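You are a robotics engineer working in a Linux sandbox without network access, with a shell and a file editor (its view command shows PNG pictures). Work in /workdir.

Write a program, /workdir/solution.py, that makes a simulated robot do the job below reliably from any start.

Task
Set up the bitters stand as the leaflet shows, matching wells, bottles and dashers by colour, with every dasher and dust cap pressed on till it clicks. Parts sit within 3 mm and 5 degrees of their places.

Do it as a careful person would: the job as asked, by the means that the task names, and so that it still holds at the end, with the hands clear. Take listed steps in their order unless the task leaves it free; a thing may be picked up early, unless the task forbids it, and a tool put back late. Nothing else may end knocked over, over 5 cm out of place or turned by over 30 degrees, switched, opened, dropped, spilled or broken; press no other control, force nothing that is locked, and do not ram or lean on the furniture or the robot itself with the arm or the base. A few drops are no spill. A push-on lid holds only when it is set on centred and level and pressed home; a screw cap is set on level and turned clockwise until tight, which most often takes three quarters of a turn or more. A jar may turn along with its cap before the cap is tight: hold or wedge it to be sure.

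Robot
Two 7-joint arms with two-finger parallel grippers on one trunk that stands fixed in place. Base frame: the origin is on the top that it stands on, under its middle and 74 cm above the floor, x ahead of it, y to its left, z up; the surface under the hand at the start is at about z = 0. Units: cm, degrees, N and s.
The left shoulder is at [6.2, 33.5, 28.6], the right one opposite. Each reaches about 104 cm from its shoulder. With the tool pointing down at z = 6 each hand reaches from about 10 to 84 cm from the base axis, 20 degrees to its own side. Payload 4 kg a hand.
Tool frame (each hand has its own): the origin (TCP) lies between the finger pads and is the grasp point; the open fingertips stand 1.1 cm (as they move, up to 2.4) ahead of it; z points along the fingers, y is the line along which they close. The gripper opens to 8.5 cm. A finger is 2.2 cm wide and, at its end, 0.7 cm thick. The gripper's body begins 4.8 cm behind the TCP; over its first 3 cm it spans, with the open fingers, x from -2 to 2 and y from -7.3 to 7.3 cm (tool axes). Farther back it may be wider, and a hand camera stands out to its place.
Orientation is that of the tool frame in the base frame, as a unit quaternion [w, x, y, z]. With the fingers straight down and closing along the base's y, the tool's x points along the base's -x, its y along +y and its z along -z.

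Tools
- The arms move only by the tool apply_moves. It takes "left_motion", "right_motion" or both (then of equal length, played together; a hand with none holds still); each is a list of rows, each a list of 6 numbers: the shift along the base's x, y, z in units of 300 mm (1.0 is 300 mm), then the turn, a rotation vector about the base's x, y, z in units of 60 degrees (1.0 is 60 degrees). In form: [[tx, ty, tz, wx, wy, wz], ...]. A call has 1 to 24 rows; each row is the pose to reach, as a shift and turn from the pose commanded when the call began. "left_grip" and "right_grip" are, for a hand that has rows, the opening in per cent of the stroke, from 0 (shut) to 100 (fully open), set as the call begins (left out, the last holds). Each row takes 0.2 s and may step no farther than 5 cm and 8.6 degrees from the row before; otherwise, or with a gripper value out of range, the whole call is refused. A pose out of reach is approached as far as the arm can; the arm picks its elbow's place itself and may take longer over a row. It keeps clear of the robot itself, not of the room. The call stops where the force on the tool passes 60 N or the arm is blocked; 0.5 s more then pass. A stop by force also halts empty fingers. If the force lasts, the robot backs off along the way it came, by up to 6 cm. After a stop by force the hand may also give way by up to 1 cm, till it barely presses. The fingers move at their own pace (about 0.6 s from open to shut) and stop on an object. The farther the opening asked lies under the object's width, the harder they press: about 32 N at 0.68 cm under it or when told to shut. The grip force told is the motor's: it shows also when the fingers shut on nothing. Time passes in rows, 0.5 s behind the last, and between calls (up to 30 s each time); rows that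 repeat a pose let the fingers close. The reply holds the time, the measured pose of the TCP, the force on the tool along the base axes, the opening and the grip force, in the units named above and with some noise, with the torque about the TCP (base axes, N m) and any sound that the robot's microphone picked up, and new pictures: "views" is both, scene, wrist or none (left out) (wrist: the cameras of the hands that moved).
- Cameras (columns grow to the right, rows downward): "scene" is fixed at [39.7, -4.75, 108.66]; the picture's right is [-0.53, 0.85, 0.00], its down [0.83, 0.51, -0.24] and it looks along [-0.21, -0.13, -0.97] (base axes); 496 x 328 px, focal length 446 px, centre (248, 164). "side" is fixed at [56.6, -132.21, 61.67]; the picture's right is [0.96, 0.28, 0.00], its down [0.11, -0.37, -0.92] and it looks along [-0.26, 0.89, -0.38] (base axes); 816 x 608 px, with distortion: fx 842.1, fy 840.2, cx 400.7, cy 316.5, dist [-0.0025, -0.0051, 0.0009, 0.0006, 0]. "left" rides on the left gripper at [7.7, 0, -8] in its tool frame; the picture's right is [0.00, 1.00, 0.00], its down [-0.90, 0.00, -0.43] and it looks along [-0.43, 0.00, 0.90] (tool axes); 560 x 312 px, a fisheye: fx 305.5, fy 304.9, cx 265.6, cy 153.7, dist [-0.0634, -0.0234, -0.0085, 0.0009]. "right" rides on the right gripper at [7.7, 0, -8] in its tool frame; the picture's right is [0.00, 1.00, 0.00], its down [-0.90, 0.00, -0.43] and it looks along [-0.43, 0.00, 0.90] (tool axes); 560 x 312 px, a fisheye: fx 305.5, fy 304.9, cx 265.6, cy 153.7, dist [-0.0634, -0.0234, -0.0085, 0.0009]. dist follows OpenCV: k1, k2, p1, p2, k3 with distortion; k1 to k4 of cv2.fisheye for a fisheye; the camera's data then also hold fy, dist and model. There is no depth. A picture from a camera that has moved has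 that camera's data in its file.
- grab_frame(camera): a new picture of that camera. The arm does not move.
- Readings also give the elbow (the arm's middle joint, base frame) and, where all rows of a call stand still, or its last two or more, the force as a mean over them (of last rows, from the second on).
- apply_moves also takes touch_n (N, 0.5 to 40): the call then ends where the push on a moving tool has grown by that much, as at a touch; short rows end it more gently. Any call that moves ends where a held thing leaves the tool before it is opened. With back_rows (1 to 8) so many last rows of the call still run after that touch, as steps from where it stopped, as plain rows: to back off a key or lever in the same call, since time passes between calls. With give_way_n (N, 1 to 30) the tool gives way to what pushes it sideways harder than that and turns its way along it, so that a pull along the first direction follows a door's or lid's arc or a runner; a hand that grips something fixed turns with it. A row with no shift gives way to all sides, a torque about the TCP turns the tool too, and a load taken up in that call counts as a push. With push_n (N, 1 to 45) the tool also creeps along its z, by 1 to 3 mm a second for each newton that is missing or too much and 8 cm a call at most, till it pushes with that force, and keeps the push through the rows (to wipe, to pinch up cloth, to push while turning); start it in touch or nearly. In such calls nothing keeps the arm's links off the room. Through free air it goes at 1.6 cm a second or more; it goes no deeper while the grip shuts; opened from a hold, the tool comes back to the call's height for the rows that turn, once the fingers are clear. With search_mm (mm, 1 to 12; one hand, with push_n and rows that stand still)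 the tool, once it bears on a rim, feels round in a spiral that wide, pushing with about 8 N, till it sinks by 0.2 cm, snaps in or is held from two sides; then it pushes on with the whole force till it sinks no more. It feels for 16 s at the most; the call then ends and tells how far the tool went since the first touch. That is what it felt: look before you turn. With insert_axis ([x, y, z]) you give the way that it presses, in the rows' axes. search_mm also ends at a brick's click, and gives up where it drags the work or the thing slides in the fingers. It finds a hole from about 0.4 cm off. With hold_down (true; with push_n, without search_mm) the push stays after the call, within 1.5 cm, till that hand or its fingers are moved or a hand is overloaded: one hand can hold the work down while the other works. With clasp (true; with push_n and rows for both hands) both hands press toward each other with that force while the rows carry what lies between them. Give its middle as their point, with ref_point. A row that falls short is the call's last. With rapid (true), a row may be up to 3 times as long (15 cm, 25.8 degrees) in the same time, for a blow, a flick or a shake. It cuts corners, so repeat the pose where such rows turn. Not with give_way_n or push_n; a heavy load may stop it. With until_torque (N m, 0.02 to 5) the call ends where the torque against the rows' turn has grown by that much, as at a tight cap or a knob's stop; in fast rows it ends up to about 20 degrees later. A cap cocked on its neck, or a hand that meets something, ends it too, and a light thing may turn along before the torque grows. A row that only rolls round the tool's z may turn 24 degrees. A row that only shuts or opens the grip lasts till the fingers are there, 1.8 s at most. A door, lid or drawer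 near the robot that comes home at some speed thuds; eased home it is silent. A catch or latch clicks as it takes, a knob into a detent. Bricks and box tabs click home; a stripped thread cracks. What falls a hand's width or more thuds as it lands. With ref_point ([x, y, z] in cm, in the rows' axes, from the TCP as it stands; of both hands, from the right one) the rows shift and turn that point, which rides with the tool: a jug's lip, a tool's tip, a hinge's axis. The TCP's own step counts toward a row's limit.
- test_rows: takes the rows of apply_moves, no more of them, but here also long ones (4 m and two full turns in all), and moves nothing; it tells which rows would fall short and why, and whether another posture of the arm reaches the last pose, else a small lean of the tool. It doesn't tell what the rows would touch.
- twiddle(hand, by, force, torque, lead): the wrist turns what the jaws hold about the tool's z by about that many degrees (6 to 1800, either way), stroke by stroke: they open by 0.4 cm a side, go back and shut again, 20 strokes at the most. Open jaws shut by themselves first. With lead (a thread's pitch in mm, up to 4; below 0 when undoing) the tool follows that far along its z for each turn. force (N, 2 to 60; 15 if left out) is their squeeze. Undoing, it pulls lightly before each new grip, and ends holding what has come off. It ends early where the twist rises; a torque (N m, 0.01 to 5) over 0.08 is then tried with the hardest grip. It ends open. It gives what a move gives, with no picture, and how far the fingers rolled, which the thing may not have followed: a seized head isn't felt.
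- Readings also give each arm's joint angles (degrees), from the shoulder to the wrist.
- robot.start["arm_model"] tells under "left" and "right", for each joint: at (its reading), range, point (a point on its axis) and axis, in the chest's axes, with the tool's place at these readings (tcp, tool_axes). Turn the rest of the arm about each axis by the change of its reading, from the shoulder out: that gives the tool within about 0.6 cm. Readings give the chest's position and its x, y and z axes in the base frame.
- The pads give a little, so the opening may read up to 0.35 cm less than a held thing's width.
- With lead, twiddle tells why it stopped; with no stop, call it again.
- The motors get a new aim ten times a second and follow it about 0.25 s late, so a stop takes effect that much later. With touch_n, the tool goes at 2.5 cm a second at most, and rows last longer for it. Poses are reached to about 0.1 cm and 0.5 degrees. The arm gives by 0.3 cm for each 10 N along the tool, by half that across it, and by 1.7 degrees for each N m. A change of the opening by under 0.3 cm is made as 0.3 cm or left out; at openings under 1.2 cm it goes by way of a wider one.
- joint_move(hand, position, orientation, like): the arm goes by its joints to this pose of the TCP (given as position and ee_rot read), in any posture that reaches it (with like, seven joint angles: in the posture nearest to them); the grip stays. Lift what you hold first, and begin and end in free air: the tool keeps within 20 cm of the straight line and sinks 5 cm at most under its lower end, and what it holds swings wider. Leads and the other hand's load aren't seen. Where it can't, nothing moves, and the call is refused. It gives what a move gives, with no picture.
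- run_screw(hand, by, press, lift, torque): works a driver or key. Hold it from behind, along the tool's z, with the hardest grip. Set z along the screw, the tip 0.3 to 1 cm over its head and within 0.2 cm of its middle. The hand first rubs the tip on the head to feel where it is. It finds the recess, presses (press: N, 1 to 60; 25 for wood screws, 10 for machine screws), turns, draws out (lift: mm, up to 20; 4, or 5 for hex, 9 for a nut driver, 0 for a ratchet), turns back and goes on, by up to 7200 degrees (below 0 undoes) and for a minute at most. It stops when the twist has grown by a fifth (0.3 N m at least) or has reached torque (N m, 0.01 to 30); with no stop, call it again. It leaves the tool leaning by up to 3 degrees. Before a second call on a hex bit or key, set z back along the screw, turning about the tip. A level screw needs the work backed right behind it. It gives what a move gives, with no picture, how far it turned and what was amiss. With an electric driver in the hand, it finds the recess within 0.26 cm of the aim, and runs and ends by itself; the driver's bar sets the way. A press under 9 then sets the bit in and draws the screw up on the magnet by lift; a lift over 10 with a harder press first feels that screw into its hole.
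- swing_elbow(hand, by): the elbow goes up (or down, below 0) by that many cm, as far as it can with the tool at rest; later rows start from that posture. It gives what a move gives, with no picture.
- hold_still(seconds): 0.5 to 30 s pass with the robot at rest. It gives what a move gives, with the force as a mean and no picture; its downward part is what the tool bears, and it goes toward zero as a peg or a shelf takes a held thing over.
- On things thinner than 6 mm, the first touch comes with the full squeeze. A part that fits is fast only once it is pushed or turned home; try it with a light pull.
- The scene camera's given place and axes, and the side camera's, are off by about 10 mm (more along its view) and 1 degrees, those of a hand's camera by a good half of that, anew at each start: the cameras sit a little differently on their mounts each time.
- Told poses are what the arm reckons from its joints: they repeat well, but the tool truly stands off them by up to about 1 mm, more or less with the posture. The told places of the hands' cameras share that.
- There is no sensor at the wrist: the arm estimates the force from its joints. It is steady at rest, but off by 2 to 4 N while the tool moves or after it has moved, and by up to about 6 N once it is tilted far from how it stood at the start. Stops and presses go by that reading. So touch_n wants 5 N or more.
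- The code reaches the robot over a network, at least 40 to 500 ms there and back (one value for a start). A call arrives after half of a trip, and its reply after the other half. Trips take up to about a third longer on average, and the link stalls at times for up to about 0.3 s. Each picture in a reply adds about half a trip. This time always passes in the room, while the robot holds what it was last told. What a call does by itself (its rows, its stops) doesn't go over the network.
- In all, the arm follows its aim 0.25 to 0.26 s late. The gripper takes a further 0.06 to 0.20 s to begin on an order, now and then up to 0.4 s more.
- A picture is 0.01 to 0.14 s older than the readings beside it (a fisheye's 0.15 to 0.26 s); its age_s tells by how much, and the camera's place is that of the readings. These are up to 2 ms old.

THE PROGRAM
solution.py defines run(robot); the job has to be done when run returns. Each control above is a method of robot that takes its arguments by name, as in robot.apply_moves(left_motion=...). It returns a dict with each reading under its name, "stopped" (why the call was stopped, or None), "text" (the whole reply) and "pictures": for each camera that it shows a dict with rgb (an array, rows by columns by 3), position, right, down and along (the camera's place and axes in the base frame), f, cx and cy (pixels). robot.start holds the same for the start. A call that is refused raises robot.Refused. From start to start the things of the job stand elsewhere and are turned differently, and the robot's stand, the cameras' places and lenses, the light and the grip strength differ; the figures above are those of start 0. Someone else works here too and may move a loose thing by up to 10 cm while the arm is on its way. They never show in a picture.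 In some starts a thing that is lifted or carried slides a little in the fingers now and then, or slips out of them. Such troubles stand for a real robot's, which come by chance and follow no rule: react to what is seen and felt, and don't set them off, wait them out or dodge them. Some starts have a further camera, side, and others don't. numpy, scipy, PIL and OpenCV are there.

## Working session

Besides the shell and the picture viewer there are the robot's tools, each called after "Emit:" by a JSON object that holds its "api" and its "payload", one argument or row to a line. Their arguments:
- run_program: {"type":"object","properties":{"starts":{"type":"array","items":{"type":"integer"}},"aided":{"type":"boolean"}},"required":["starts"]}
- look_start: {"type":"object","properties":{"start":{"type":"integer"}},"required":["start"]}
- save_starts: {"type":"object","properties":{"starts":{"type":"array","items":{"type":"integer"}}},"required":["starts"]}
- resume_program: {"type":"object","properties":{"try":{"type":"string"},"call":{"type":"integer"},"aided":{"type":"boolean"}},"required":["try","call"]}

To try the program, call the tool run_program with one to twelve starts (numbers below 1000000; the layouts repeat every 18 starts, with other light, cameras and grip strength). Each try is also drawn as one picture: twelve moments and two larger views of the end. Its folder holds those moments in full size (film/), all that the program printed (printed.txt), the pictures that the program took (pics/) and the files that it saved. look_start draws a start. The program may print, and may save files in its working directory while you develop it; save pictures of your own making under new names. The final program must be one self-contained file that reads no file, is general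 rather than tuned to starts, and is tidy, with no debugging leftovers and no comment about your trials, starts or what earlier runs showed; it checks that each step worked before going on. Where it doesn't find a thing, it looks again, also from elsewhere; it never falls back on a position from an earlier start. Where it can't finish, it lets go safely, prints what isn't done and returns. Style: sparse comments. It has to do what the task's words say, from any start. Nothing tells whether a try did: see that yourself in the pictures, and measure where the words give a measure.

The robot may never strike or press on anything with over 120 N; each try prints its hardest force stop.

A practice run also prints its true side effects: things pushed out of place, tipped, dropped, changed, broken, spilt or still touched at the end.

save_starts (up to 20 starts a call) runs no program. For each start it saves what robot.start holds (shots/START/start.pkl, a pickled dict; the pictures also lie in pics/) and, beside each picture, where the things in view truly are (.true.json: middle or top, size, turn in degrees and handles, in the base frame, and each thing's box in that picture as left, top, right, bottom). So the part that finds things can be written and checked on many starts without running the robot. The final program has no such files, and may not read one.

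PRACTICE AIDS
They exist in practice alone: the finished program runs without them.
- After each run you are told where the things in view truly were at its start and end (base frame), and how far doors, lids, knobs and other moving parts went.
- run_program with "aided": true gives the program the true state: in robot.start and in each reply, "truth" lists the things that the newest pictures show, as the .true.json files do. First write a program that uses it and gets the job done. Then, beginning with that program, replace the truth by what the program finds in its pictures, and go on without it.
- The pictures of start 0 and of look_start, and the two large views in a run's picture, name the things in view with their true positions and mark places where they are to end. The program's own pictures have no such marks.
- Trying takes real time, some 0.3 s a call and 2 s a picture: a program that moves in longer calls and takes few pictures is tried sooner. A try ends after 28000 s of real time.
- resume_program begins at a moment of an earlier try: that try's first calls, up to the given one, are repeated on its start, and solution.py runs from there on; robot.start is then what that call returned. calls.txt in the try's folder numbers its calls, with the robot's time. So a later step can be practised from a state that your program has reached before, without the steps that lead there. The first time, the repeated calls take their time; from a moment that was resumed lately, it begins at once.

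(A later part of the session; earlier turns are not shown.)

```bash
cd /workdir && cat src/10_base.py src/20_arm.py src/30_picture.py
```

```text
"""Sets up the bitters stand: bottles into their wells, then the dashers, then the dust caps.

Lengths are in cm, angles in degrees. A pose of the tool is (x, y, z, yaw, tilt).
"""
import contextlib
import itertools
from dataclasses import dataclass, field, replace
from functools import cache, cached_property, partial

import cv2
import numpy as np
from scipy import ndimage, optimize, spatial
from scipy.spatial.transform import Rotation

UP = np.array([0.0, 0.0, 1.0])
STROKE = 8.5
SHUT = 0.35  # an opening under this holds nothing
FINGERTIP = 2.4  # how far the shut fingertips stand ahead of the TCP
MOST_SETBACKS = 6  # in a row
MOST_SHIFTS = 8
MOST_TILT = 62
COLOURS = ("red", "green", "yellow", "purple")
WELLS = np.array([-11.1, -3.7, 3.7, 11.1])
STAND = np.array([29.6, 7.4, 4.2])
BLOCK = np.array([21.8, 4.8, 2.0])
HOLES = np.array([-8.7, -2.9, 2.9, 8.7])
LEAFLET = np.array([42.0, 19.3, 26.5])


DEBUG = {}  # dev
LOG = lambda *a: None  # dev
class Trouble(Exception):
    """A step did not work."""


class NoWay(Trouble):
    """An arm has no free way to a pose."""


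class Rethink(Exception):
    """A part is in another posture than the plan was made for."""


@dataclass(frozen=True)
class Kind:
    name: str
    skin: tuple  # (height, radius, height, radius, material) of its pieces; no material: its own colour
    balls: tuple  # (height, radius) of balls that enclose it
    radius: float  # of its widest piece
    middle: float  # height of the middle of that piece
    hold: float  # height at which the pads take it
    depth: float  # how far that place lies ahead of the TCP
    width: float  # what the opening reads there
    slide: float  # how far it can slide down between the pads before it falls
    seat: float  # height of its foot when it is home
    entry: float  # how far it sinks from the rim to the seat
    play: float  # how far off centre it still goes in
    least: float  # the least merit with which it is found on the table
    match: float  # what its colours and outlines score at the least when it is home
    rests: tuple = (0.0,)  # heights at which its foot may stand at first

    @property
    def height(self):
        return self.skin[-1][2]


BOTTLE = Kind("bottle",
              skin=((0.8, 2.35, 7.9, 2.35, None), (8.5, 2.35, 10.7, 1.1, "glass"), (10.7, 1.1, 13.5, 1.1, "glass")),
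              balls=((2, 2.6), (4, 2.6), (6, 2.6), (7.6, 2.6), (9.6, 1.9), (11.2, 1.4), (12.6, 1.5)),
              radius=2.35, middle=4.4, hold=12.3, depth=1.05, width=2.37, slide=2.45,
              seat=1.2, entry=3.0, play=0.15, least=0.4, match=0.5)
DASHER = Kind("dasher",
              skin=((1.4, 0.75, 1.4, 1.35, None), (1.4, 1.35, 2.5, 1.35, None), (2.5, 1.35, 2.5, 0.95, None),
                    (2.5, 0.95, 3.5, 0.34, "steel"), (3.5, 0.34, 5.9, 0.34, "steel")),
              balls=((0.7, 0.95), (1.95, 1.45), (3.5, 0.6), (4.5, 0.55), (5.5, 0.55)),
              radius=1.35, middle=1.95, hold=1.95, depth=1.7, width=2.62, slide=1.25,
              seat=13.3, entry=1.4, play=0.1, least=0.53, match=0.85, rests=(0.0, 0.6))
CAP = Kind("dust cap",
           skin=((0.0, 0.0, 0.0, 0.64, None), (0.0, 0.64, 2.1, 0.64, None), (2.1, 0.64, 2.1, 0.0, None)),
           balls=((0.55, 0.8), (1.55, 0.8)),
           radius=0.64, middle=1.05, hold=1.2, depth=1.7, width=1.28, slide=1.55,
           seat=17.8, entry=1.4, play=0.07, least=0.66, match=0.95)
KINDS = (BOTTLE, DASHER, CAP)


@dataclass(eq=False)
class Part:
    kind: Kind
    colour: str
    foot: np.ndarray
    axis: np.ndarray = field(default_factory=UP.copy)

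    def __str__(self):
        return f"{self.colour} {self.kind.name}"

    @property
    def upright(self):
        return self.axis[2] > 0.9

    @property
    def in_block(self):
        return self.kind is DASHER and self.upright and 0.3 < self.foot[2] < 1.0

    @property
    def lying(self):
        return abs(self.axis[2]) < 0.9

    @property
    def endwise(self):
        """For a part given in the tool frame: whether the pads are on its two ends."""
        return abs(self.axis[1]) > 0.7

    @property
    def width(self):
        return self.kind.height if self.endwise else self.kind.width

    @property
    def centre(self):
        return self.at(self.kind.middle)

    def at(self, height):
        return self.foot + np.multiply.outer(height, self.axis)

    def balls(self):
        heights, radii = np.transpose(self.kind.balls)
        return np.c_[self.at(heights), radii]


def length(v):
    return np.linalg.norm(v, axis=-1)


def unit(v):
    return v / np.maximum(length(v), 1e-9)[..., None]


def dot(a, b):
    return np.sum(a * b, -1)


def heading(deg):
    a = np.radians(deg)
    return np.stack([np.cos(a), np.sin(a), 0 * a], -1)


def bearing(v):
    return np.degrees(np.arctan2(v[..., 1], v[..., 0]))


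def angle_about(axis, a, b):
    return np.degrees(np.arctan2(dot(np.cross(a, b), axis), dot(a, b)))


def grid(*ranges):
    return np.stack(np.meshgrid(*ranges, indexing="ij"), -1).reshape(-1, len(ranges)).astype(float)


def gap_to(balls, points):
    """How far points lie from the nearest ball, seen from above."""
    distances, nearest = spatial.KDTree(balls[:, :2]).query(points[..., :2], 4)
    return (distances - balls[nearest, 3]).min(-1)


def gap_between(a, b):
    return (length(a[:, None, :3] - b[:, :3]) - a[:, 3:] - b[:, 3]).min()


def placed(place, points):
    """Points given in the frame of a place (x, y, yaw), in the base frame; many places give many sets."""
    place, points = np.asarray(place, float)[..., None, :], np.asarray(points, float)
    along = heading(place[..., 2])
    return (place * [1, 1, 0] + points[:, :1] * along + points[:, 1:2] * np.cross(UP, along)
            + points[:, 2:] * UP)


def attitude(poses):
    """Tool axes as columns. The camera looks along the yaw; a positive tilt raises its side."""
    h, tilt = heading(poses[..., 3]), np.radians(poses[..., 4:])
    c, s = np.cos(tilt), np.sin(tilt)
    return np.stack([s * UP - c * h, np.cross(UP, h), -s * h - c * UP], -1)


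def shifted(pose, by):
    return pose + np.r_[by, 0, 0]


def drawn_back(pose, by):
    return shifted(pose, -by * attitude(pose)[:, 2])


def apart(a, b):
    """How far two poses are from each other, with ten degrees for a cm."""
    return length((a - b) * [1, 1, 1, 0.1, 0.1])


def rotvec(matrix):
    return Rotation.from_matrix(matrix).as_rotvec(degrees=True)


def rotation(vec):
    return Rotation.from_rotvec(vec, degrees=True).as_matrix()


def between(poses, step, turn=7.8):
    """Poses along a chain of straight legs, without the first, eased in and out."""
    poses = np.array(poses, float)
    legs = np.diff(poses, axis=0)
    rows = np.r_[0, np.cumsum(np.maximum(length(legs[:, :3]) / step, length(legs[:, 3:]) / turn) + 1e-6)]
    count = int(np.ceil(rows[-1])) + (2 if rows[-1] > 2 else 0)
    ramp = np.minimum(np.arange(1, count + 1), np.arange(count, 0, -1))
    marks = np.cumsum(np.minimum(ramp, 3))
    return np.stack([np.interp(marks / marks[-1] * rows[-1], rows, p) for p in poses.T], -1)
class Arm:
    """One arm, kept in its elbow-up posture."""

    def __init__(self, robot, name):
        self.robot, self.name = robot, name
        self.reply = start = robot.start
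        model = start["arm_model"][name]
        points = np.array(model["point"]) @ np.array(start["chest axes"]) + start["chest position"]
        self.shoulder = points[1]
        self.upper = length(points[3] - points[1])
        self.fore = length(points[5] - points[3])
        self.hand = length(np.subtract(model["tcp"], model["point"][5]))
        self.sense = -np.sign(np.dot(model["axis"][6], model["tool_axes"][2]))
        self.mount = np.zeros(6)  # how the camera sits off its told place
        self.gain = np.ones(3)  # what takes out the camera's colour cast
        self.load = None  # the part in the fingers, in the tool frame
        self.stride = 40  # how far the wrist may turn in one call, for that swings the elbow aside
        self.clicks = 0
        self.bumps = []  # poses at which it met something
        self.sync()

    def read(self, what):
        return np.array(self.reply[f"{self.name}_{what}"])

    @property
    def tcp(self):
        return self.read("position")

    @property
    def axes(self):
        return Rotation.from_quat(np.roll(self.read("ee_rot"), -1)).as_matrix()

    @property
    def opening(self):
        return float(self.read("opening"))

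    def carried(self):
        return replace(self.load, foot=self.tcp + self.axes @ self.load.foot, axis=self.axes @ self.load.axis)

    def sync(self):
        """Take the measured pose for the commanded one."""
        self.aim, self.aim_axes = self.tcp, self.axes
        yaw = bearing(self.axes[:, 1]) - 90
        self.pose = np.r_[self.tcp, yaw, np.degrees(np.arctan2(self.axes[2, 0], -self.axes[2, 2]))]
        wound = self.azimuth(self.pose) + 180 + self.sense * self.read("joint angles")[6]
        self.pose[3] += 360 * np.round((wound - yaw) / 360)

    def wrist(self, poses):
        return poses[..., :3] - self.hand * attitude(poses)[..., 2]

    def azimuth(self, poses):
        return bearing(self.wrist(poses) - self.shoulder)

    def unwound(self, poses):
        """The same poses with the yaw that the last joint can turn to."""
        poses = np.array(poses, float)
        azimuth = self.azimuth(poses)
        poses[..., 3] = azimuth + (poses[..., 3] - azimuth) % 360
        return poses

    def elbow(self, poses):
        span = self.wrist(poses) - self.shoulder
        d = length(span)[..., None]
        along = (self.upper ** 2 - self.fore ** 2 + d ** 2) / (2 * d)
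        out = np.sqrt(np.maximum(self.upper ** 2 - along ** 2, 0))
        return self.shoulder + along * span / d + out * unit(UP - span * span[..., 2:] / d ** 2)

    def joints(self, poses):
        wrist, elbow, axes = self.wrist(poses), self.elbow(poses), attitude(poses)
        span, upper, fore = wrist - self.shoulder, elbow - self.shoulder, unit(wrist - elbow)
        across, hinge = unit(np.cross(UP, span)), unit(np.cross(fore, axes[..., 2]))
        return np.array([self.sense * bearing(span), angle_about(across, UP, upper), 0 * span[..., 0],
                         angle_about(across, upper, fore), -self.sense * angle_about(fore, across, hinge),
                         angle_about(hinge, fore, axes[..., 2]),
                         -self.sense * angle_about(axes[..., 2], -hinge, axes[..., 1])])

    def slack(self, poses):
        """How far inside its range the arm is at each pose, in degrees or the like."""
        turn, lean, _, fold, swivel, bend, twist = self.joints(poses)
        reach = length(self.wrist(poses) - self.shoulder)
        return np.min([150 - abs(turn), 3 * (lean - 5), 2 * (141 - fold), 4 * (self.upper + self.fore - 2 - reach),
                       75 - abs(swivel), bend - 18, 113 - bend, 160 - abs(twist)], 0)

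    def lifted(self, pose, height=0.0):
        """The pose raised to a height, and drawn in or out as far as the reach needs it."""
        pose = np.r_[pose[:2], max(height, pose[2]), pose[3:]]
        outward = heading(self.azimuth(pose))
        tries = np.array([shifted(pose, d * outward) for d in sorted(range(-24, 13, 2), key=abs)])
        return tries[np.argmax(self.slack(tries) > 0)]

    def untangle(self):
        """Come back from a posture with the upper arm turned round."""
        if self.read("joint angles")[1] > 0:
            return
        LOG("untangle", self.name, self.read("joint angles"), self.joints(self.pose))  # dev
        try:
            self.reply = self.robot.joint_move(hand=self.name, position=self.tcp.tolist(),
                                               orientation=self.read("ee_rot").tolist(),
                                               like=self.joints(self.pose).tolist())
        except self.robot.Refused as refusal:
            print(f"The {self.name} arm keeps its posture: {refusal}")
        LOG("   ->", self.read("joint angles"))  # dev
        self.sync()

    def lift_elbow(self):
        if length(self.read("elbow") - self.elbow(self.pose)) > 4.5:
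            with contextlib.suppress(self.robot.Refused):
                self.reply = self.robot.swing_elbow(hand=self.name, by=20)

    def rows(self, poses):
        turns = rotvec(attitude(poses) @ self.aim_axes.T)
        for last, turn in zip(turns, turns[1:]):
            if length(turn - last) > 180:
                turn -= 360 * unit(turn)
        return {f"{self.name}_motion": np.c_[(poses[:, :3] - self.aim) / 30, turns / 60].tolist()}

    def can_follow(self, path):
        marks = np.linspace(0, len(path) - 1, min(len(path), 24)).round().astype(int)
        try:
            return "fall short" not in self.robot.test_rows(**self.rows(path[marks]))["text"]
        except self.robot.Refused:
            return True

    def send(self, poses, grip=None, pressing=False, **options):
        """Run one call; tells whether it came to its end without a touch."""
        if grip is not None:
            options[f"{self.name}_grip"] = float(np.clip(grip / STROKE * 100, 0, 100))
        try:
            self.reply = self.robot.apply_moves(**self.rows(poses), **options)
        except self.robot.Refused as refusal:
            raise Trouble(f"a move of the {self.name} arm was refused: {refusal}") from refusal
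        stopped, lines = self.reply["stopped"], self.reply["text"].splitlines()
        self.clicks += any(line.startswith("heard") and "snap" in line for line in lines)
        if self.load and self.opening < SHUT:
            raise Trouble(f"the {self.load} slipped out of the fingers")
        leant = next((line for line in lines if self.name in line and "leant on" in line), None)
        if stopped and "as much as was asked" in stopped and not leant:
            self.pose = poses[np.argmin(abs(poses[:, 2] - self.tcp[2]))].copy()
            self.pose[2] = self.tcp[2]
            self.aim, self.aim_axes = self.pose[:3] - 0.025 * self.push() * UP, attitude(self.pose)
            return False
        miss, twist = self.tcp - poses[-1, :3], rotvec(self.axes @ attitude(poses[-1]).T)
        if leant or stopped or not pressing and (length(miss) > 0.8 or length(twist) > 2.5):
            self.back_off(np.vstack([self.pose, poses]))
            raise NoWay(f"the {self.name} arm did not get there: {leant or stopped or 'it fell short'}")
        self.pose = poses[-1].copy()
        self.aim, self.aim_axes = self.pose[:3].copy(), attitude(self.pose)
        if not pressing:
            self.aim += 0.3 * miss
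            self.aim_axes = rotation(0.3 * twist) @ self.aim_axes
        return True

    def back_off(self, way):
        """Go back along a way on which the arm met something."""
        self.sync()
        self.bumps.append(self.pose.copy())
        passed = max(np.argmin(apart(way, self.pose)), 1)
        path = between([self.pose, *way[:passed][::-1]], 3.0)
        with contextlib.suppress(self.robot.Refused):
            for rows in np.array_split(path, len(path) // 24 + 1):
                self.reply = self.robot.apply_moves(**self.rows(rows))
                self.sync()

    def push(self):
        return float(self.read("contact_force")[2])

    def follow(self, path, grip=None, **options):
        path = np.vstack([path, path[-1]])
        turn = abs(np.diff(np.c_[path[:, 3] - self.azimuth(path), path[:, 4]], axis=0)).sum()
        for rows in np.array_split(path, int(np.ceil(max(len(path) / 24, turn / self.stride)))):
            if not self.send(rows, grip, **options):
                return False
            if turn > 10:
                self.lift_elbow()
            grip = None
        return True

    def move(self, pose, step=3.0, **options):
        return self.follow(between([self.pose, pose], step), **options)

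    def grip(self, opening, **options):
        self.send(np.array([self.pose] * 3), grip=opening, **options)

    def lower(self, pose, force, step):
        """Go to a pose with care; tells whether the tool met something on the way."""
        count = int(length(pose[:3] - self.pose[:3]) / step) + 1
        return not self.follow(np.linspace(self.pose, pose, count + 1)[1:], touch_n=force, pressing=True)
WOOD = np.array([140.0, 115.0, 88.0])


def ramp(x, zero, one):
    return np.clip((x - zero) / (one - zero), 0, 1)


def wood_gain(images):
    """Channel gains that bring a camera's view of the table top to its usual colour."""
    pixels = np.vstack([image[::3, ::3].reshape(-1, 3) for image in images]) + 1.0
    r, g, b = pixels.T
    return WOOD / np.median(pixels[(r > 70) & (r > 1.08 * g) & (r < 1.55 * g) & (g > 1.15 * b) & (g < 1.75 * b)], 0)


class Picture:
    """A picture of a hand's camera."""

    def __init__(self, arm, data):
        self.arm, self.data = arm, data
        self.told = np.array([data["right"], data["down"], data["along"]], float)
        self.tcp, self.axes, self.opening = arm.tcp, arm.axes, arm.opening
        self.load = arm.carried().balls() if arm.load else np.zeros((0, 4))
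        self.depth = None

    @cached_property
    def rgb(self):
        return cv2.GaussianBlur((self.data["rgb"] * self.arm.gain).astype(np.float32), (0, 0), 0.65)

    @cached_property
    def maps(self):
        """How much each pixel looks like each material, from 0 to 1."""
        hue, saturation, value = cv2.split(cv2.cvtColor(self.rgb, cv2.COLOR_RGB2HSV))
        chroma = saturation * value

        def hues(a, b, c, d):
            turned = (hue - a) % 360 + a
            return ramp(turned, a, b) * ramp(turned, d, c)

        vivid = ramp(saturation, 0.12, 0.24) * ramp(chroma, 6, 14)
        brown = hues(18, 25, 37, 43) * ramp(saturation, 0.1, 0.18)
        maps = {
            "red": hues(-25, -14, 11, 17) * vivid * ramp(chroma, 20, 38),
            "green": hues(62, 82, 165, 190) * vivid,
            "yellow": hues(36, 42, 62, 72) * vivid * ramp(chroma, 25, 45),
            "purple": hues(235, 252, 320, 345) * vivid,
            "glass": hues(4, 13, 30, 42) * ramp(saturation, 0.25, 0.4) * ramp(value, 110, 80),
            "steel": ramp(chroma, 40, 22),
            "black": ramp(chroma, 26, 14) * ramp(value, 135, 100),
            "hole": ramp(value, 105, 65),
            "paper": ramp(saturation, 0.2, 0.12) * ramp(value, 70, 105),
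            "brown": brown,
            "wood": brown * ramp(value, 45, 70),
        }
        return {material: look.astype(np.float16) for material, look in maps.items()}

    @property
    def position(self):
        return self.data["position"] + self.arm.mount[:3] @ self.told

    def project(self, points, mount=None):
        mount, data = self.arm.mount if mount is None else mount, self.data
        local = ((points - data["position"]) @ self.told.T - mount[:3]) @ rotation(mount[3:])
        aside = np.hypot(local[..., 0], local[..., 1]) + 1e-9
        angle = np.minimum(np.arctan2(aside, local[..., 2]), 1.25)
        scale = angle * np.polyval([*data["dist"][::-1], 1], angle ** 2) / aside
        return local[..., :2] * scale[..., None] * [data["f"], data["fy"]] + [data["cx"], data["cy"]]

    def cover(self, balls):
        """Note how far away the hand and the given balls block the view."""
        height, width = self.data["rgb"].shape[:2]
        self.depth = np.zeros((height, width), np.float32)
        cv2.circle(self.depth, (int(self.data["cx"]), int(self.data["cy"])), int(0.9 * self.data["f"]), 1000.0, -1)
        distances, pixels = length(balls[:, :3] - self.position), self.project(balls[:, :3])
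        for i in np.argsort(-distances):
            if distances[i] > 2 * balls[i, 3] and abs(pixels[i] - [width / 2, height / 2]).max() < 1.08 * self.data["f"]:
                size = self.data["f"] * balls[i, 3] / distances[i]
                cv2.circle(self.depth, pixels[i].round().astype(int), int(size + 1), float(distances[i]), -1)
        for (low, high), side in itertools.product(hand_boxes(self.opening)[:3], (-1, 1)):
            corners = grid(*np.c_[low - 0.15, high + 0.15]) * [1, side, 1]
            outline = cv2.convexHull(self.project(self.tcp + corners @ self.axes.T).astype(np.int32))
            cv2.fillConvexPoly(self.depth, outline, 0.0)
        self.depth[[0, -1]] = self.depth[:, [0, -1]] = 0
        return self

    def locate(self, points):
        """The pixel (row, column) of each point, and whether the point is in view."""
        pixels = np.clip(self.project(points).round().astype(int), 0, np.subtract(self.depth.shape[::-1], 1))
        index = pixels[..., 1], pixels[..., 0]
        return index, length(points - self.position) < self.depth[index]

    def edges(self, points, outside, material, reach):
        """Where an outline truly runs near the expected one: which points show, their pixels and normals."""
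        pixels = self.project(points)
        normals = unit(np.gradient(pixels, axis=0)[:, ::-1] * [1, -1])
        normals *= np.sign(dot(normals, self.project(outside) - pixels))[:, None]
        steps = np.arange(-reach - 2, reach + 2.1, 0.5)
        lines = (pixels[:, None] + steps[:, None] * normals[:, None]).astype(np.float32)
        colours = cv2.remap(self.rgb, lines, None, cv2.INTER_LINEAR)
        columns, rows = np.clip(lines.round().astype(int), 0, np.subtract(self.depth.shape[::-1], 1)).T
        inside = self.maps[material][rows, columns].T.astype(np.float32)
        contrast = length(colours[:, 4:] - colours[:, :-4])
        peak = (contrast[:, 1:-1] >= contrast[:, :-2]) & (contrast[:, 1:-1] > contrast[:, 2:])
        merit = peak * np.sqrt(contrast[:, 1:-1]) * (0.1 + inside[:, :-6]) * np.exp(-(steps[3:-3] / reach) ** 2)
        best, row = merit.argmax(1) + 1, np.arange(len(points))
        before, top, after = (contrast[row, best + i] for i in (-1, 0, 1))
        shift = steps[best + 2] + 0.25 * (before - after) / np.minimum(before - 2 * top + after, -1e-6)
        good = (merit.max(1) > 0) & (top > 10) & self.locate(points)[1]
        return good, (pixels + shift[:, None] * normals)[good], normals[good]
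```

```bash
cd /workdir && cat src/35_fixtures.py src/37_parts.py
```

```text
class Plane:
    """Square cells over the table."""

    def __init__(self, cell, x=(-10, 90), y=(-70, 70)):
        self.cell, self.origin = cell, np.array([x[0], y[0], 0.0])
        xs, ys = np.arange(*x, cell), np.arange(*y, cell)
        self.points = grid(xs, ys, [0]).reshape(len(xs), len(ys), 3)

    def views(self, pictures, height):
        """For each picture, the pixel of each cell at a height, and how well it is seen."""
        points = self.points + height * UP
        for picture in pictures:
            index, seen = picture.locate(points)
            steep = (picture.position[2] - height) / length(points - picture.position)
            yield picture, index, (seen * ramp(steep, 0.35, 0.7)).astype(np.float32)

    def average(self, pictures, material, height, doubt=0.5):
        """How much each cell looks like a material at a height, and how often it was seen."""
        total, seen = 0, 0
        for picture, index, weight in self.views(pictures, height):
            total, seen = total + picture.maps[material][index] * weight, seen + weight
        return total / (seen + doubt), seen

    def ring(self, inner, outer):
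        """A filter that averages over a ring."""
        steps = np.arange(-int(outer / self.cell), int(outer / self.cell) + 1) * self.cell
        radius = np.hypot(steps, steps[:, None])
        kernel = ((radius >= inner) & (radius <= outer)).astype(np.float32)
        return kernel / kernel.sum()

    def best_row(self, scores, offsets):
        """The place (x, y, yaw) of a row of features whose scores add up best, and their mean."""
        best = (-np.inf, None)
        for yaw in np.arange(0, 360, 2.0):
            steps = np.round(np.outer(offsets, heading(yaw)[:2]) / self.cell).astype(int)
            total = sum(np.roll(score, -step, (0, 1)) for score, step in zip(scores, steps))
            if total.max() > best[0]:
                best = total.max(), np.r_[self.points.reshape(-1, 3)[total.argmax(), :2], yaw]
        return best[1], best[0] / len(offsets)


def ring_scores(plane, picture, index, weight):
    band, hole = plane.ring(2.65, 3.4), plane.ring(0, 2.0)
    seen = cv2.filter2D(weight, -1, band)
    scores = []
    for colour in COLOURS:
        flat = picture.maps[colour][index] * weight
        scores.append((cv2.filter2D(flat, -1, band) - 1.5 * cv2.filter2D(flat, -1, hole)) / np.maximum(seen, 0.6))
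    return np.array(scores), seen


def find_stand(pictures):
    plane, total, seen = Plane(0.4), 0, 0.5
    for view in plane.views(pictures, STAND[2]):
        scores, weight = ring_scores(plane, *view)
        total, seen = total + ndimage.maximum_filter(scores, (1, 5, 5)) * weight, seen + weight
    place, score = plane.best_row(total / seen, WELLS)
    LOG("stand", place, score)  # dev
    return place if score > 0.2 else None


def ring_middles(pictures, stand):
    """Sights of the rings' middles: picture, point in the stand's frame, pixel, directions that count."""
    sights = []
    for picture, colour in itertools.product(pictures, COLOURS):
        middle = np.array([[WELLS[COLOURS.index(colour)], 0, STAND[2]]])
        x, y, _ = placed(stand, middle)[0]
        plane = Plane(0.15, (x - 6, x + 6), (y - 6, y + 6))
        scores, seen = ring_scores(plane, *next(plane.views([picture], STAND[2])))
        score = scores[COLOURS.index(colour)] * (seen > 0.6) * (length(plane.points - [x, y, 0]) < 2.4)
        if score.max() > 0.5:
            pixel = picture.project(plane.points.reshape(-1, 3)[score.argmax()] + STAND[2] * UP)
            sights.append((picture, middle, pixel, np.eye(2)))
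    return sights


def fit_stand(pictures, stand, arm=None):
    """The stand's exact place, and the share of its rings' edges that agree; None if too few are in view.

    With an arm, the mount of its camera is fitted too.
    """
    def solve(sights, scale):
        def misses(x):
            parts = [dot(p.project(placed(x[:3], points), x[3:] if arm else None) - pixels, normals)
                     for p, points, pixels, normals in sights]
            return np.concatenate(parts + [(x[:3] - stand) * [6, 6, 2], x[3:] * 0.5])

        fit = optimize.least_squares(misses, np.r_[stand, arm.mount if arm else []], loss="cauchy", f_scale=scale)
        if arm:
            arm.mount = fit.x[3:]
        return fit.x[:3], (abs(fit.fun) < 1).sum() - len(fit.x)

    if arm:
        stand, _ = solve(ring_middles(pictures, stand), 2.0)
    for reach in (5, 3, 2, 2):
        sights, expected = [], 0
        for picture, colour, radii in itertools.product(pictures, COLOURS, ((2.62, 2.57), (3.42, 3.47))):
            middle = [WELLS[COLOURS.index(colour)], 0, STAND[2]]
            points, outside = (middle + r * heading(np.arange(0, 360, 10)) for r in radii)
            good, pixels, normals = picture.edges(placed(stand, points), placed(stand, outside), colour, reach)
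            expected += picture.locate(placed(stand, points))[1].sum()
            if good.any():
                sights.append((picture, points[good], pixels, normals))
        if expected < 30:
            return stand, None
        stand, agreeing = solve(sights, 0.5)
    LOG("fit_stand", stand, arm.mount.round(2).tolist() if arm else "", expected, round(agreeing / expected, 2))  # dev
    return stand, agreeing / expected


def find_leaflet(pictures, stand):
    """The leaflet's place, from the edges of its page; it stands beside the stand."""
    def frame(margin):
        across, up = LEAFLET[0] / 2 + margin, margin / 30
        return np.vstack([leaflet_face(np.linspace(-19, 19, 12), [-up, 1 + up]),
                          leaflet_face([-across, across], np.linspace(0.05, 0.95, 8))])

    def best(places, margin):
        points = placed(places, np.vstack([frame(-margin), frame(margin)]))
        facing = 0.45 * UP - 0.89 * heading(places[:, 2] + 90)
        total, count = 0, 30
        for picture in pictures:
            index, seen = picture.locate(points)
            front = dot(unit(picture.position - points.mean(1)), facing) > 0.15
            inner, outer = np.split(picture.maps["paper"][index].astype(np.float32), 2, 1)
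            seen = np.logical_and(*np.split(seen, 2, 1)) * front[:, None]
            total, count = total + ((inner - outer) * seen).sum(1), count + seen.sum(1)
        return places[np.argmax(total / count)], np.max(total / count)

    offsets = grid(np.arange(-30, 31, 3), np.arange(10, 41, 2.5), np.arange(-30, 31, 6))
    sides = [np.c_[placed(stand + [0, 0, turn], offsets * [1, 1, 0])[:, :2], offsets[:, 2] + stand[2] + turn]
             for turn in (0, 180)]
    place, score = best(np.vstack(sides), 2.0)
    for margin in (1.2, 0.6):
        steps = np.arange(-3, 4) * margin / 2
        place, _ = best(place + grid(steps, steps, 2 * steps), margin)
    LOG("leaflet", place, score)  # dev
    return place if score > 0.25 else None


def find_wall(pictures, leaflet):
    """The wall's normal and distance; it is taken to rise from the table's edge behind the leaflet."""
    plane = Plane(1.0, (-20, 100), (-80, 80))
    wood, _ = plane.average(pictures, "wood", 0, 0.1)
    top = np.vstack([plane.points[ndimage.binary_opening(wood > 0.6, iterations=2)],
                     placed(leaflet, [[0, LEAFLET[1] / 2, 0]])])
    normals = heading(leaflet[2] + 90 + np.arange(-20, 21))
    distances = (top @ normals.T).max(0)
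    nearest = np.argmin(distances - normals[:, :2] @ leaflet[:2])
    return normals[nearest], distances[nearest] + 2


def survey_table(pictures, balls):
    """Bare spots of the table top, and balls round unknown things on it."""
    plane = Plane(1.0)
    wood, seen = plane.average(pictures, "wood", 0, 0.1)
    bare = (wood > 0.6) & (seen > 0.8)
    other = (wood < 0.3) & (seen > 0.8) & (gap_to(balls, plane.points) > 1.5)
    other &= ndimage.distance_transform_edt(~bare) < 2.5
    other &= ndimage.binary_erosion(ndimage.binary_fill_holes(wood > 0.3))
    room = ndimage.distance_transform_edt(np.pad(bare | (gap_to(balls, plane.points) < 1.5), 1))[1:-1, 1:-1]
    clutter = [np.c_[plane.points[other] + z * UP, np.full(other.sum(), 1.2)] for z in (1, 3)]
    return plane.points[bare & (room > 7)], np.vstack(clutter)


def find_tall_things(pictures, balls):
    """A fence of balls round large white things, such as other leaflets, up to where the table shows behind them."""
    plane, heights = Plane(2.5, (15, 105), (-85, 85)), np.arange(1, LEAFLET[2] + 1, 2.5)
    solid = np.array([plane.average(pictures, "wood", z, 0.1)[0] < 0.5 for z in heights])
    near = ndimage.distance_transform_edt(solid[0]) < 5
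    solid[0] &= gap_to(balls, plane.points) > 5
    white = ndimage.binary_opening(solid[0] & (plane.average(pictures, "paper", 0, 0.1)[0] > 0.5))
    solid[0] = ndimage.binary_dilation(white, iterations=5, mask=solid[0])
    solid = np.logical_and.accumulate(solid)
    fence = solid & near & ~ndimage.binary_erosion(solid, border_value=1) & (np.indices(solid.shape).sum(0) % 2 == 0)
    points = (plane.points + np.multiply.outer(heights, UP)[:, None, None])[fence]
    return np.c_[points, np.full(len(points), 3.0)]


def find_block(pictures, dashers):
    """The drying block's place, from its row of holes, empty or not."""
    plane = Plane(0.3)
    dark, _ = plane.average(pictures, "hole", BLOCK[2])
    score = cv2.filter2D(dark, -1, plane.ring(0, 0.6)) - 2 * cv2.filter2D(dark, -1, plane.ring(1.1, 1.8))
    for dasher in dashers:
        score[length(plane.points[..., :2] - dasher.foot[:2]) < 0.4] = 0.5
    score = ndimage.gaussian_filter(ndimage.maximum_filter(score, 2), 1)
    place, score = plane.best_row([score] * len(HOLES), HOLES)
    LOG("block", place, score)  # dev
    return place if score > 0.25 else None
def probes(kind):
    """Spots of a kind's skin that face a viewer, and spots just beside it.

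    Each is (along the axis, toward the viewer, sideways, the normal's first two shares, area, piece, beside).
    """
    rows = []
    for piece, (z0, r0, z1, r1, _) in enumerate(kind.skin):
        slant = np.hypot(z1 - z0, r1 - r0)
        up, out = (r0 - r1) / slant, (z1 - z0) / slant
        count = np.ceil(slant / min(1.2, kind.radius))
        shares = np.arange(0.5, count) / count
        for z, r in zip(z0 + shares * (z1 - z0), r0 + shares * (r1 - r0)):
            area = r * slant / count
            for angle in np.radians(range(0, 360, 45) if up else (-55, -20, 20, 55)):
                rows.append((z, r * np.cos(angle), r * np.sin(angle), up, out * np.cos(angle), area, piece, 0))
            if not up:
                rows += [(z, 0, side * (r + 0.55), 0.3, 1, area, piece, 1) for side in (-1, 1)]
    return np.array(rows)


def likeness(pictures, part, feet, axes, pool=np.mean):
    """How well the pictures show a part's materials at each of several poses; near 1 is a full match."""
    spots = probes(part.kind)
    materials = np.array([piece[4] or part.colour for piece in part.kind.skin])[spots[:, 6].astype(int)]
    total, count = np.zeros((2, len(feet), len(spots)))
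    for picture in pictures:
        view = picture.position - feet - part.kind.middle * axes
        rise = dot(unit(view), axes)[:, None]
        front = unit(unit(view) - rise * axes)
        points = feet[:, None] + spots[:, :3] @ np.stack([axes, front, np.cross(axes, front)], 1)
        (rows, columns), seen = picture.locate(points)
        facing = np.maximum(spots[:, 3] * np.where(spots[:, 7], abs(rise), rise) + spots[:, 4] * np.sqrt(1 - rise ** 2), 0)
        weight = seen * facing * spots[:, 5] * np.minimum(30 / length(view), 1.5)[:, None] ** 2
        for material in set(materials):
            own = materials == material
            total[:, own] += picture.maps[material][rows[:, own], columns[:, own]] * weight[:, own]
        count += weight

    def mean(chosen):
        return total[:, chosen].sum(1) / (count[:, chosen].sum(1) + 0.05 * spots[chosen, 5].sum())

    def score(material):
        return mean((materials == material) & (spots[:, 7] == 0)) - 0.8 * mean((materials == material) & (spots[:, 7] == 1))

    return pool([score(m) for m in (part.colour, part.colour, *set(materials))], 0)


def settle(pictures, part, reach, swing=0.0):
    """The part shifted (and, if it lies, turned) to where it matches best, and how well it does."""
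    kind = part.kind
    while True:
        steps = np.linspace(-reach, reach, 7)
        turns = [0] if not part.lying or not swing else np.linspace(-swing, swing, 25 if swing > 90 else 5)
        tries = grid(steps, steps, turns)
        axes = heading(bearing(part.axis) + tries[:, 2]) if part.lying else np.tile(part.axis, (len(tries), 1))
        feet = part.centre + tries * [1, 1, 0] - kind.middle * axes
        scores = likeness(pictures, part, feet, axes) - 0.003 * length(tries[:, :2]) / reach
        best = scores.argmax()
        part = replace(part, foot=feet[best], axis=axes[best])
        if reach < 0.35 or scores[best] < 0.1:
            return part, scores[best]
        reach, swing = reach / 2.5, min(swing / 2.5, 16)


def postures(pictures, kind, colour, spot, balls):
    """The ways in which a part may stand or lie near a spot, clear of the given balls, each with its merit."""
    reach = 0.5 + 0.6 * kind.radius
    matches = [settle(pictures, Part(kind, colour, spot + z * UP), reach) for z in kind.rests]
    lying = Part(kind, colour, spot + [-kind.middle, 0, kind.radius], heading(0.0))
    for part, score in [*matches, settle(pictures, lying, reach * (1 + (kind is BOTTLE)), 180)]:
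        weakest = likeness(pictures, part, part.foot[None], part.axis[None], np.min)[0]
        if score > 0 and score * weakest > 0.085 and gap_between(part.balls(), balls) > -0.9:
            part, agreement = fit_part(pictures[:5], part, [0.3, 0.3, 0.03], UP, 10 * part.lying)
            LOG("  ", kind.name, colour, part.foot.round(1), f"{score:.2f} {agreement:.2f} {weakest:.2f}")  # dev
            yield part, (score + 2 * agreement) / 3 - 0.05 * part.lying


def find_parts(pictures, kind, colour, balls, count=1):
    """The best matches for a part that stands or lies on the table, clear of the given balls."""
    plane = Plane(0.4)
    look, _ = plane.average(pictures, colour, kind.middle)
    spread = kind.radius / plane.cell
    look = ndimage.gaussian_filter(look, 0.7 * spread) - ndimage.gaussian_filter(look, 2.5 * spread)
    if kind is CAP:
        wood, seen = plane.average(pictures, "wood", 0, 0.1)
        ring, seen = plane.ring(1.6, 2.4), np.minimum(seen, 1)
        look *= ramp(cv2.filter2D(wood * seen, -1, ring) / (cv2.filter2D(seen, -1, ring) + 0.05), 0.55, 0.75)
    peaks = (look == ndimage.maximum_filter(look, int(2 * spread) + 2)) & (look > 0.02)
    spots = plane.points[peaks][np.argsort(-look[peaks])]
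    found = []
    for spot in spots[gap_to(balls[balls[:, 2] - balls[:, 3] < 4], spots) > 0][:2 * count + 3]:
        near = sorted((p for p in pictures if p.locate(spot + kind.middle * UP)[1]),
                      key=lambda p: length(p.position - spot))[:8]
        if near:
            found += postures(near, kind, colour, spot, balls)
    chosen = []
    for part, score in sorted(found, key=lambda match: -match[1]):
        if score > kind.least and all(length(part.centre - p.centre) > 1.2 for p in chosen):
            chosen.append(part)
    return chosen[:count]


def outlines(part, eye):
    """Curves along which a part's outline runs as seen from a point: points, points just off it, material."""
    rise = dot(eye - part.foot, part.axis)
    front = eye - part.at(rise)
    away, front = length(front), unit(front)
    side, circle = np.cross(part.axis, front), np.linspace(0, 6, 20)

    def around(z, r, angle):
        return part.at(z) + np.multiply.outer(r * np.cos(angle), front) + np.multiply.outer(r * np.sin(angle), side)

    for z0, r0, z1, r1, material in part.kind.skin:
        if r0 != r1:
            continue
        if away < 1.5 * r0:
            z = z1 if rise > z1 else z0
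            if not material:
                yield around(z, r0, circle), around(z, r0 + 0.05, circle), part.colour
            continue
        limb = np.arccos(r0 / away)
        heights = np.linspace(z0 + 0.1, z1 - 0.1, 6)
        for angle in (-limb, limb):
            yield around(heights, r0, angle), around(heights, r0 + 0.05, angle), material or part.colour
        if material:
            continue
        near, far = np.linspace(0.2 - limb, limb - 0.2, 14), np.linspace(limb + 0.2, 2 * np.pi - limb - 0.2, 14)
        for z, end in ((z0, -1), (z1, 1)):
            if part.kind is not BOTTLE and end * (rise - z) > 0:
                yield around(z, r0, far), around(z, r0 + 0.05, far), part.colour
            else:
                yield around(z, r0, near), around(z + 0.05 * end, r0, near), part.colour
    if part.kind is BOTTLE and rise > 16:
        for r, off in ((1.1, 1.15), (0.85, 0.8)):
            yield around(13.5, r, circle), around(13.5, off, circle), "hole"


def is_reversed(picture, cap):
    """Whether the dark bore of a cap shows in what is thought to be its top."""
    view = unit(picture.position - cap.centre)
    side = unit(np.cross(cap.axis, view))
    spokes = heading(np.arange(0, 360, 15))[:, :2] @ [side, np.cross(cap.axis, side)]
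    pixels = picture.project(cap.at(CAP.height) + np.multiply.outer([0.15, 0.5], spokes))
    middle, rim = cv2.remap(picture.rgb.mean(-1), pixels.astype(np.float32), None, cv2.INTER_LINEAR) + 2
    DEBUG["bore"] = view @ cap.axis, np.percentile(rim, 25) / middle.mean(), middle.mean()  # dev
    LOG("bore", np.round(DEBUG["bore"], 2))  # dev
    return view @ cap.axis > 0.5 and np.percentile(rim, 25) > 1.4 * middle.mean()


def fit_part(pictures, part, doubt, pivot=UP, turn=0.0):
    """A part's exact pose from its outlines, and the share of them that agree with it.

    doubt tells how far off it may be along x, y and z, and turn by how many degrees about the pivot axis.
    """
    hold = part.at(part.kind.hold)

    def motion(x):
        matrix = rotation(x[3] * turn * pivot)
        return matrix, hold + x[:3] * doubt - matrix @ hold

    def misses(x):
        matrix, shift = motion(x)
        return np.concatenate([dot(p.project(points @ matrix.T + shift) - pixels, normals) + 0.5 * x[4]
                               for p, points, pixels, normals in sights])

    def soft(x):
        miss = misses(x)
        return np.r_[np.sign(miss) * 0.7 * np.sqrt(np.log1p((miss / 0.7) ** 2)), x]

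    x = np.zeros(5)
    for reach in (5, 3, 2):
        (matrix, shift), sights, expected = motion(x), [], 1
        for picture in pictures:
            curves = []
            for points, outside, material in outlines(part, (picture.position - shift) @ matrix):
                good, pixels, normals = picture.edges(points @ matrix.T + shift, outside @ matrix.T + shift,
                                                      material, reach)
                curves.append((points[good], pixels, normals))
                expected += picture.locate(points @ matrix.T + shift)[1].sum()
            if curves:
                sights.append((picture, *map(np.vstack, zip(*curves))))
        if expected < 10:
            return part, 0.0
        x = optimize.least_squares(soft, x).x
    matrix, shift = motion(x)
    DEBUG["fit"] = sights, x  # dev
    return replace(part, foot=matrix @ part.foot + shift, axis=matrix @ part.axis), (abs(misses(x)) < 0.8).sum() / expected
```

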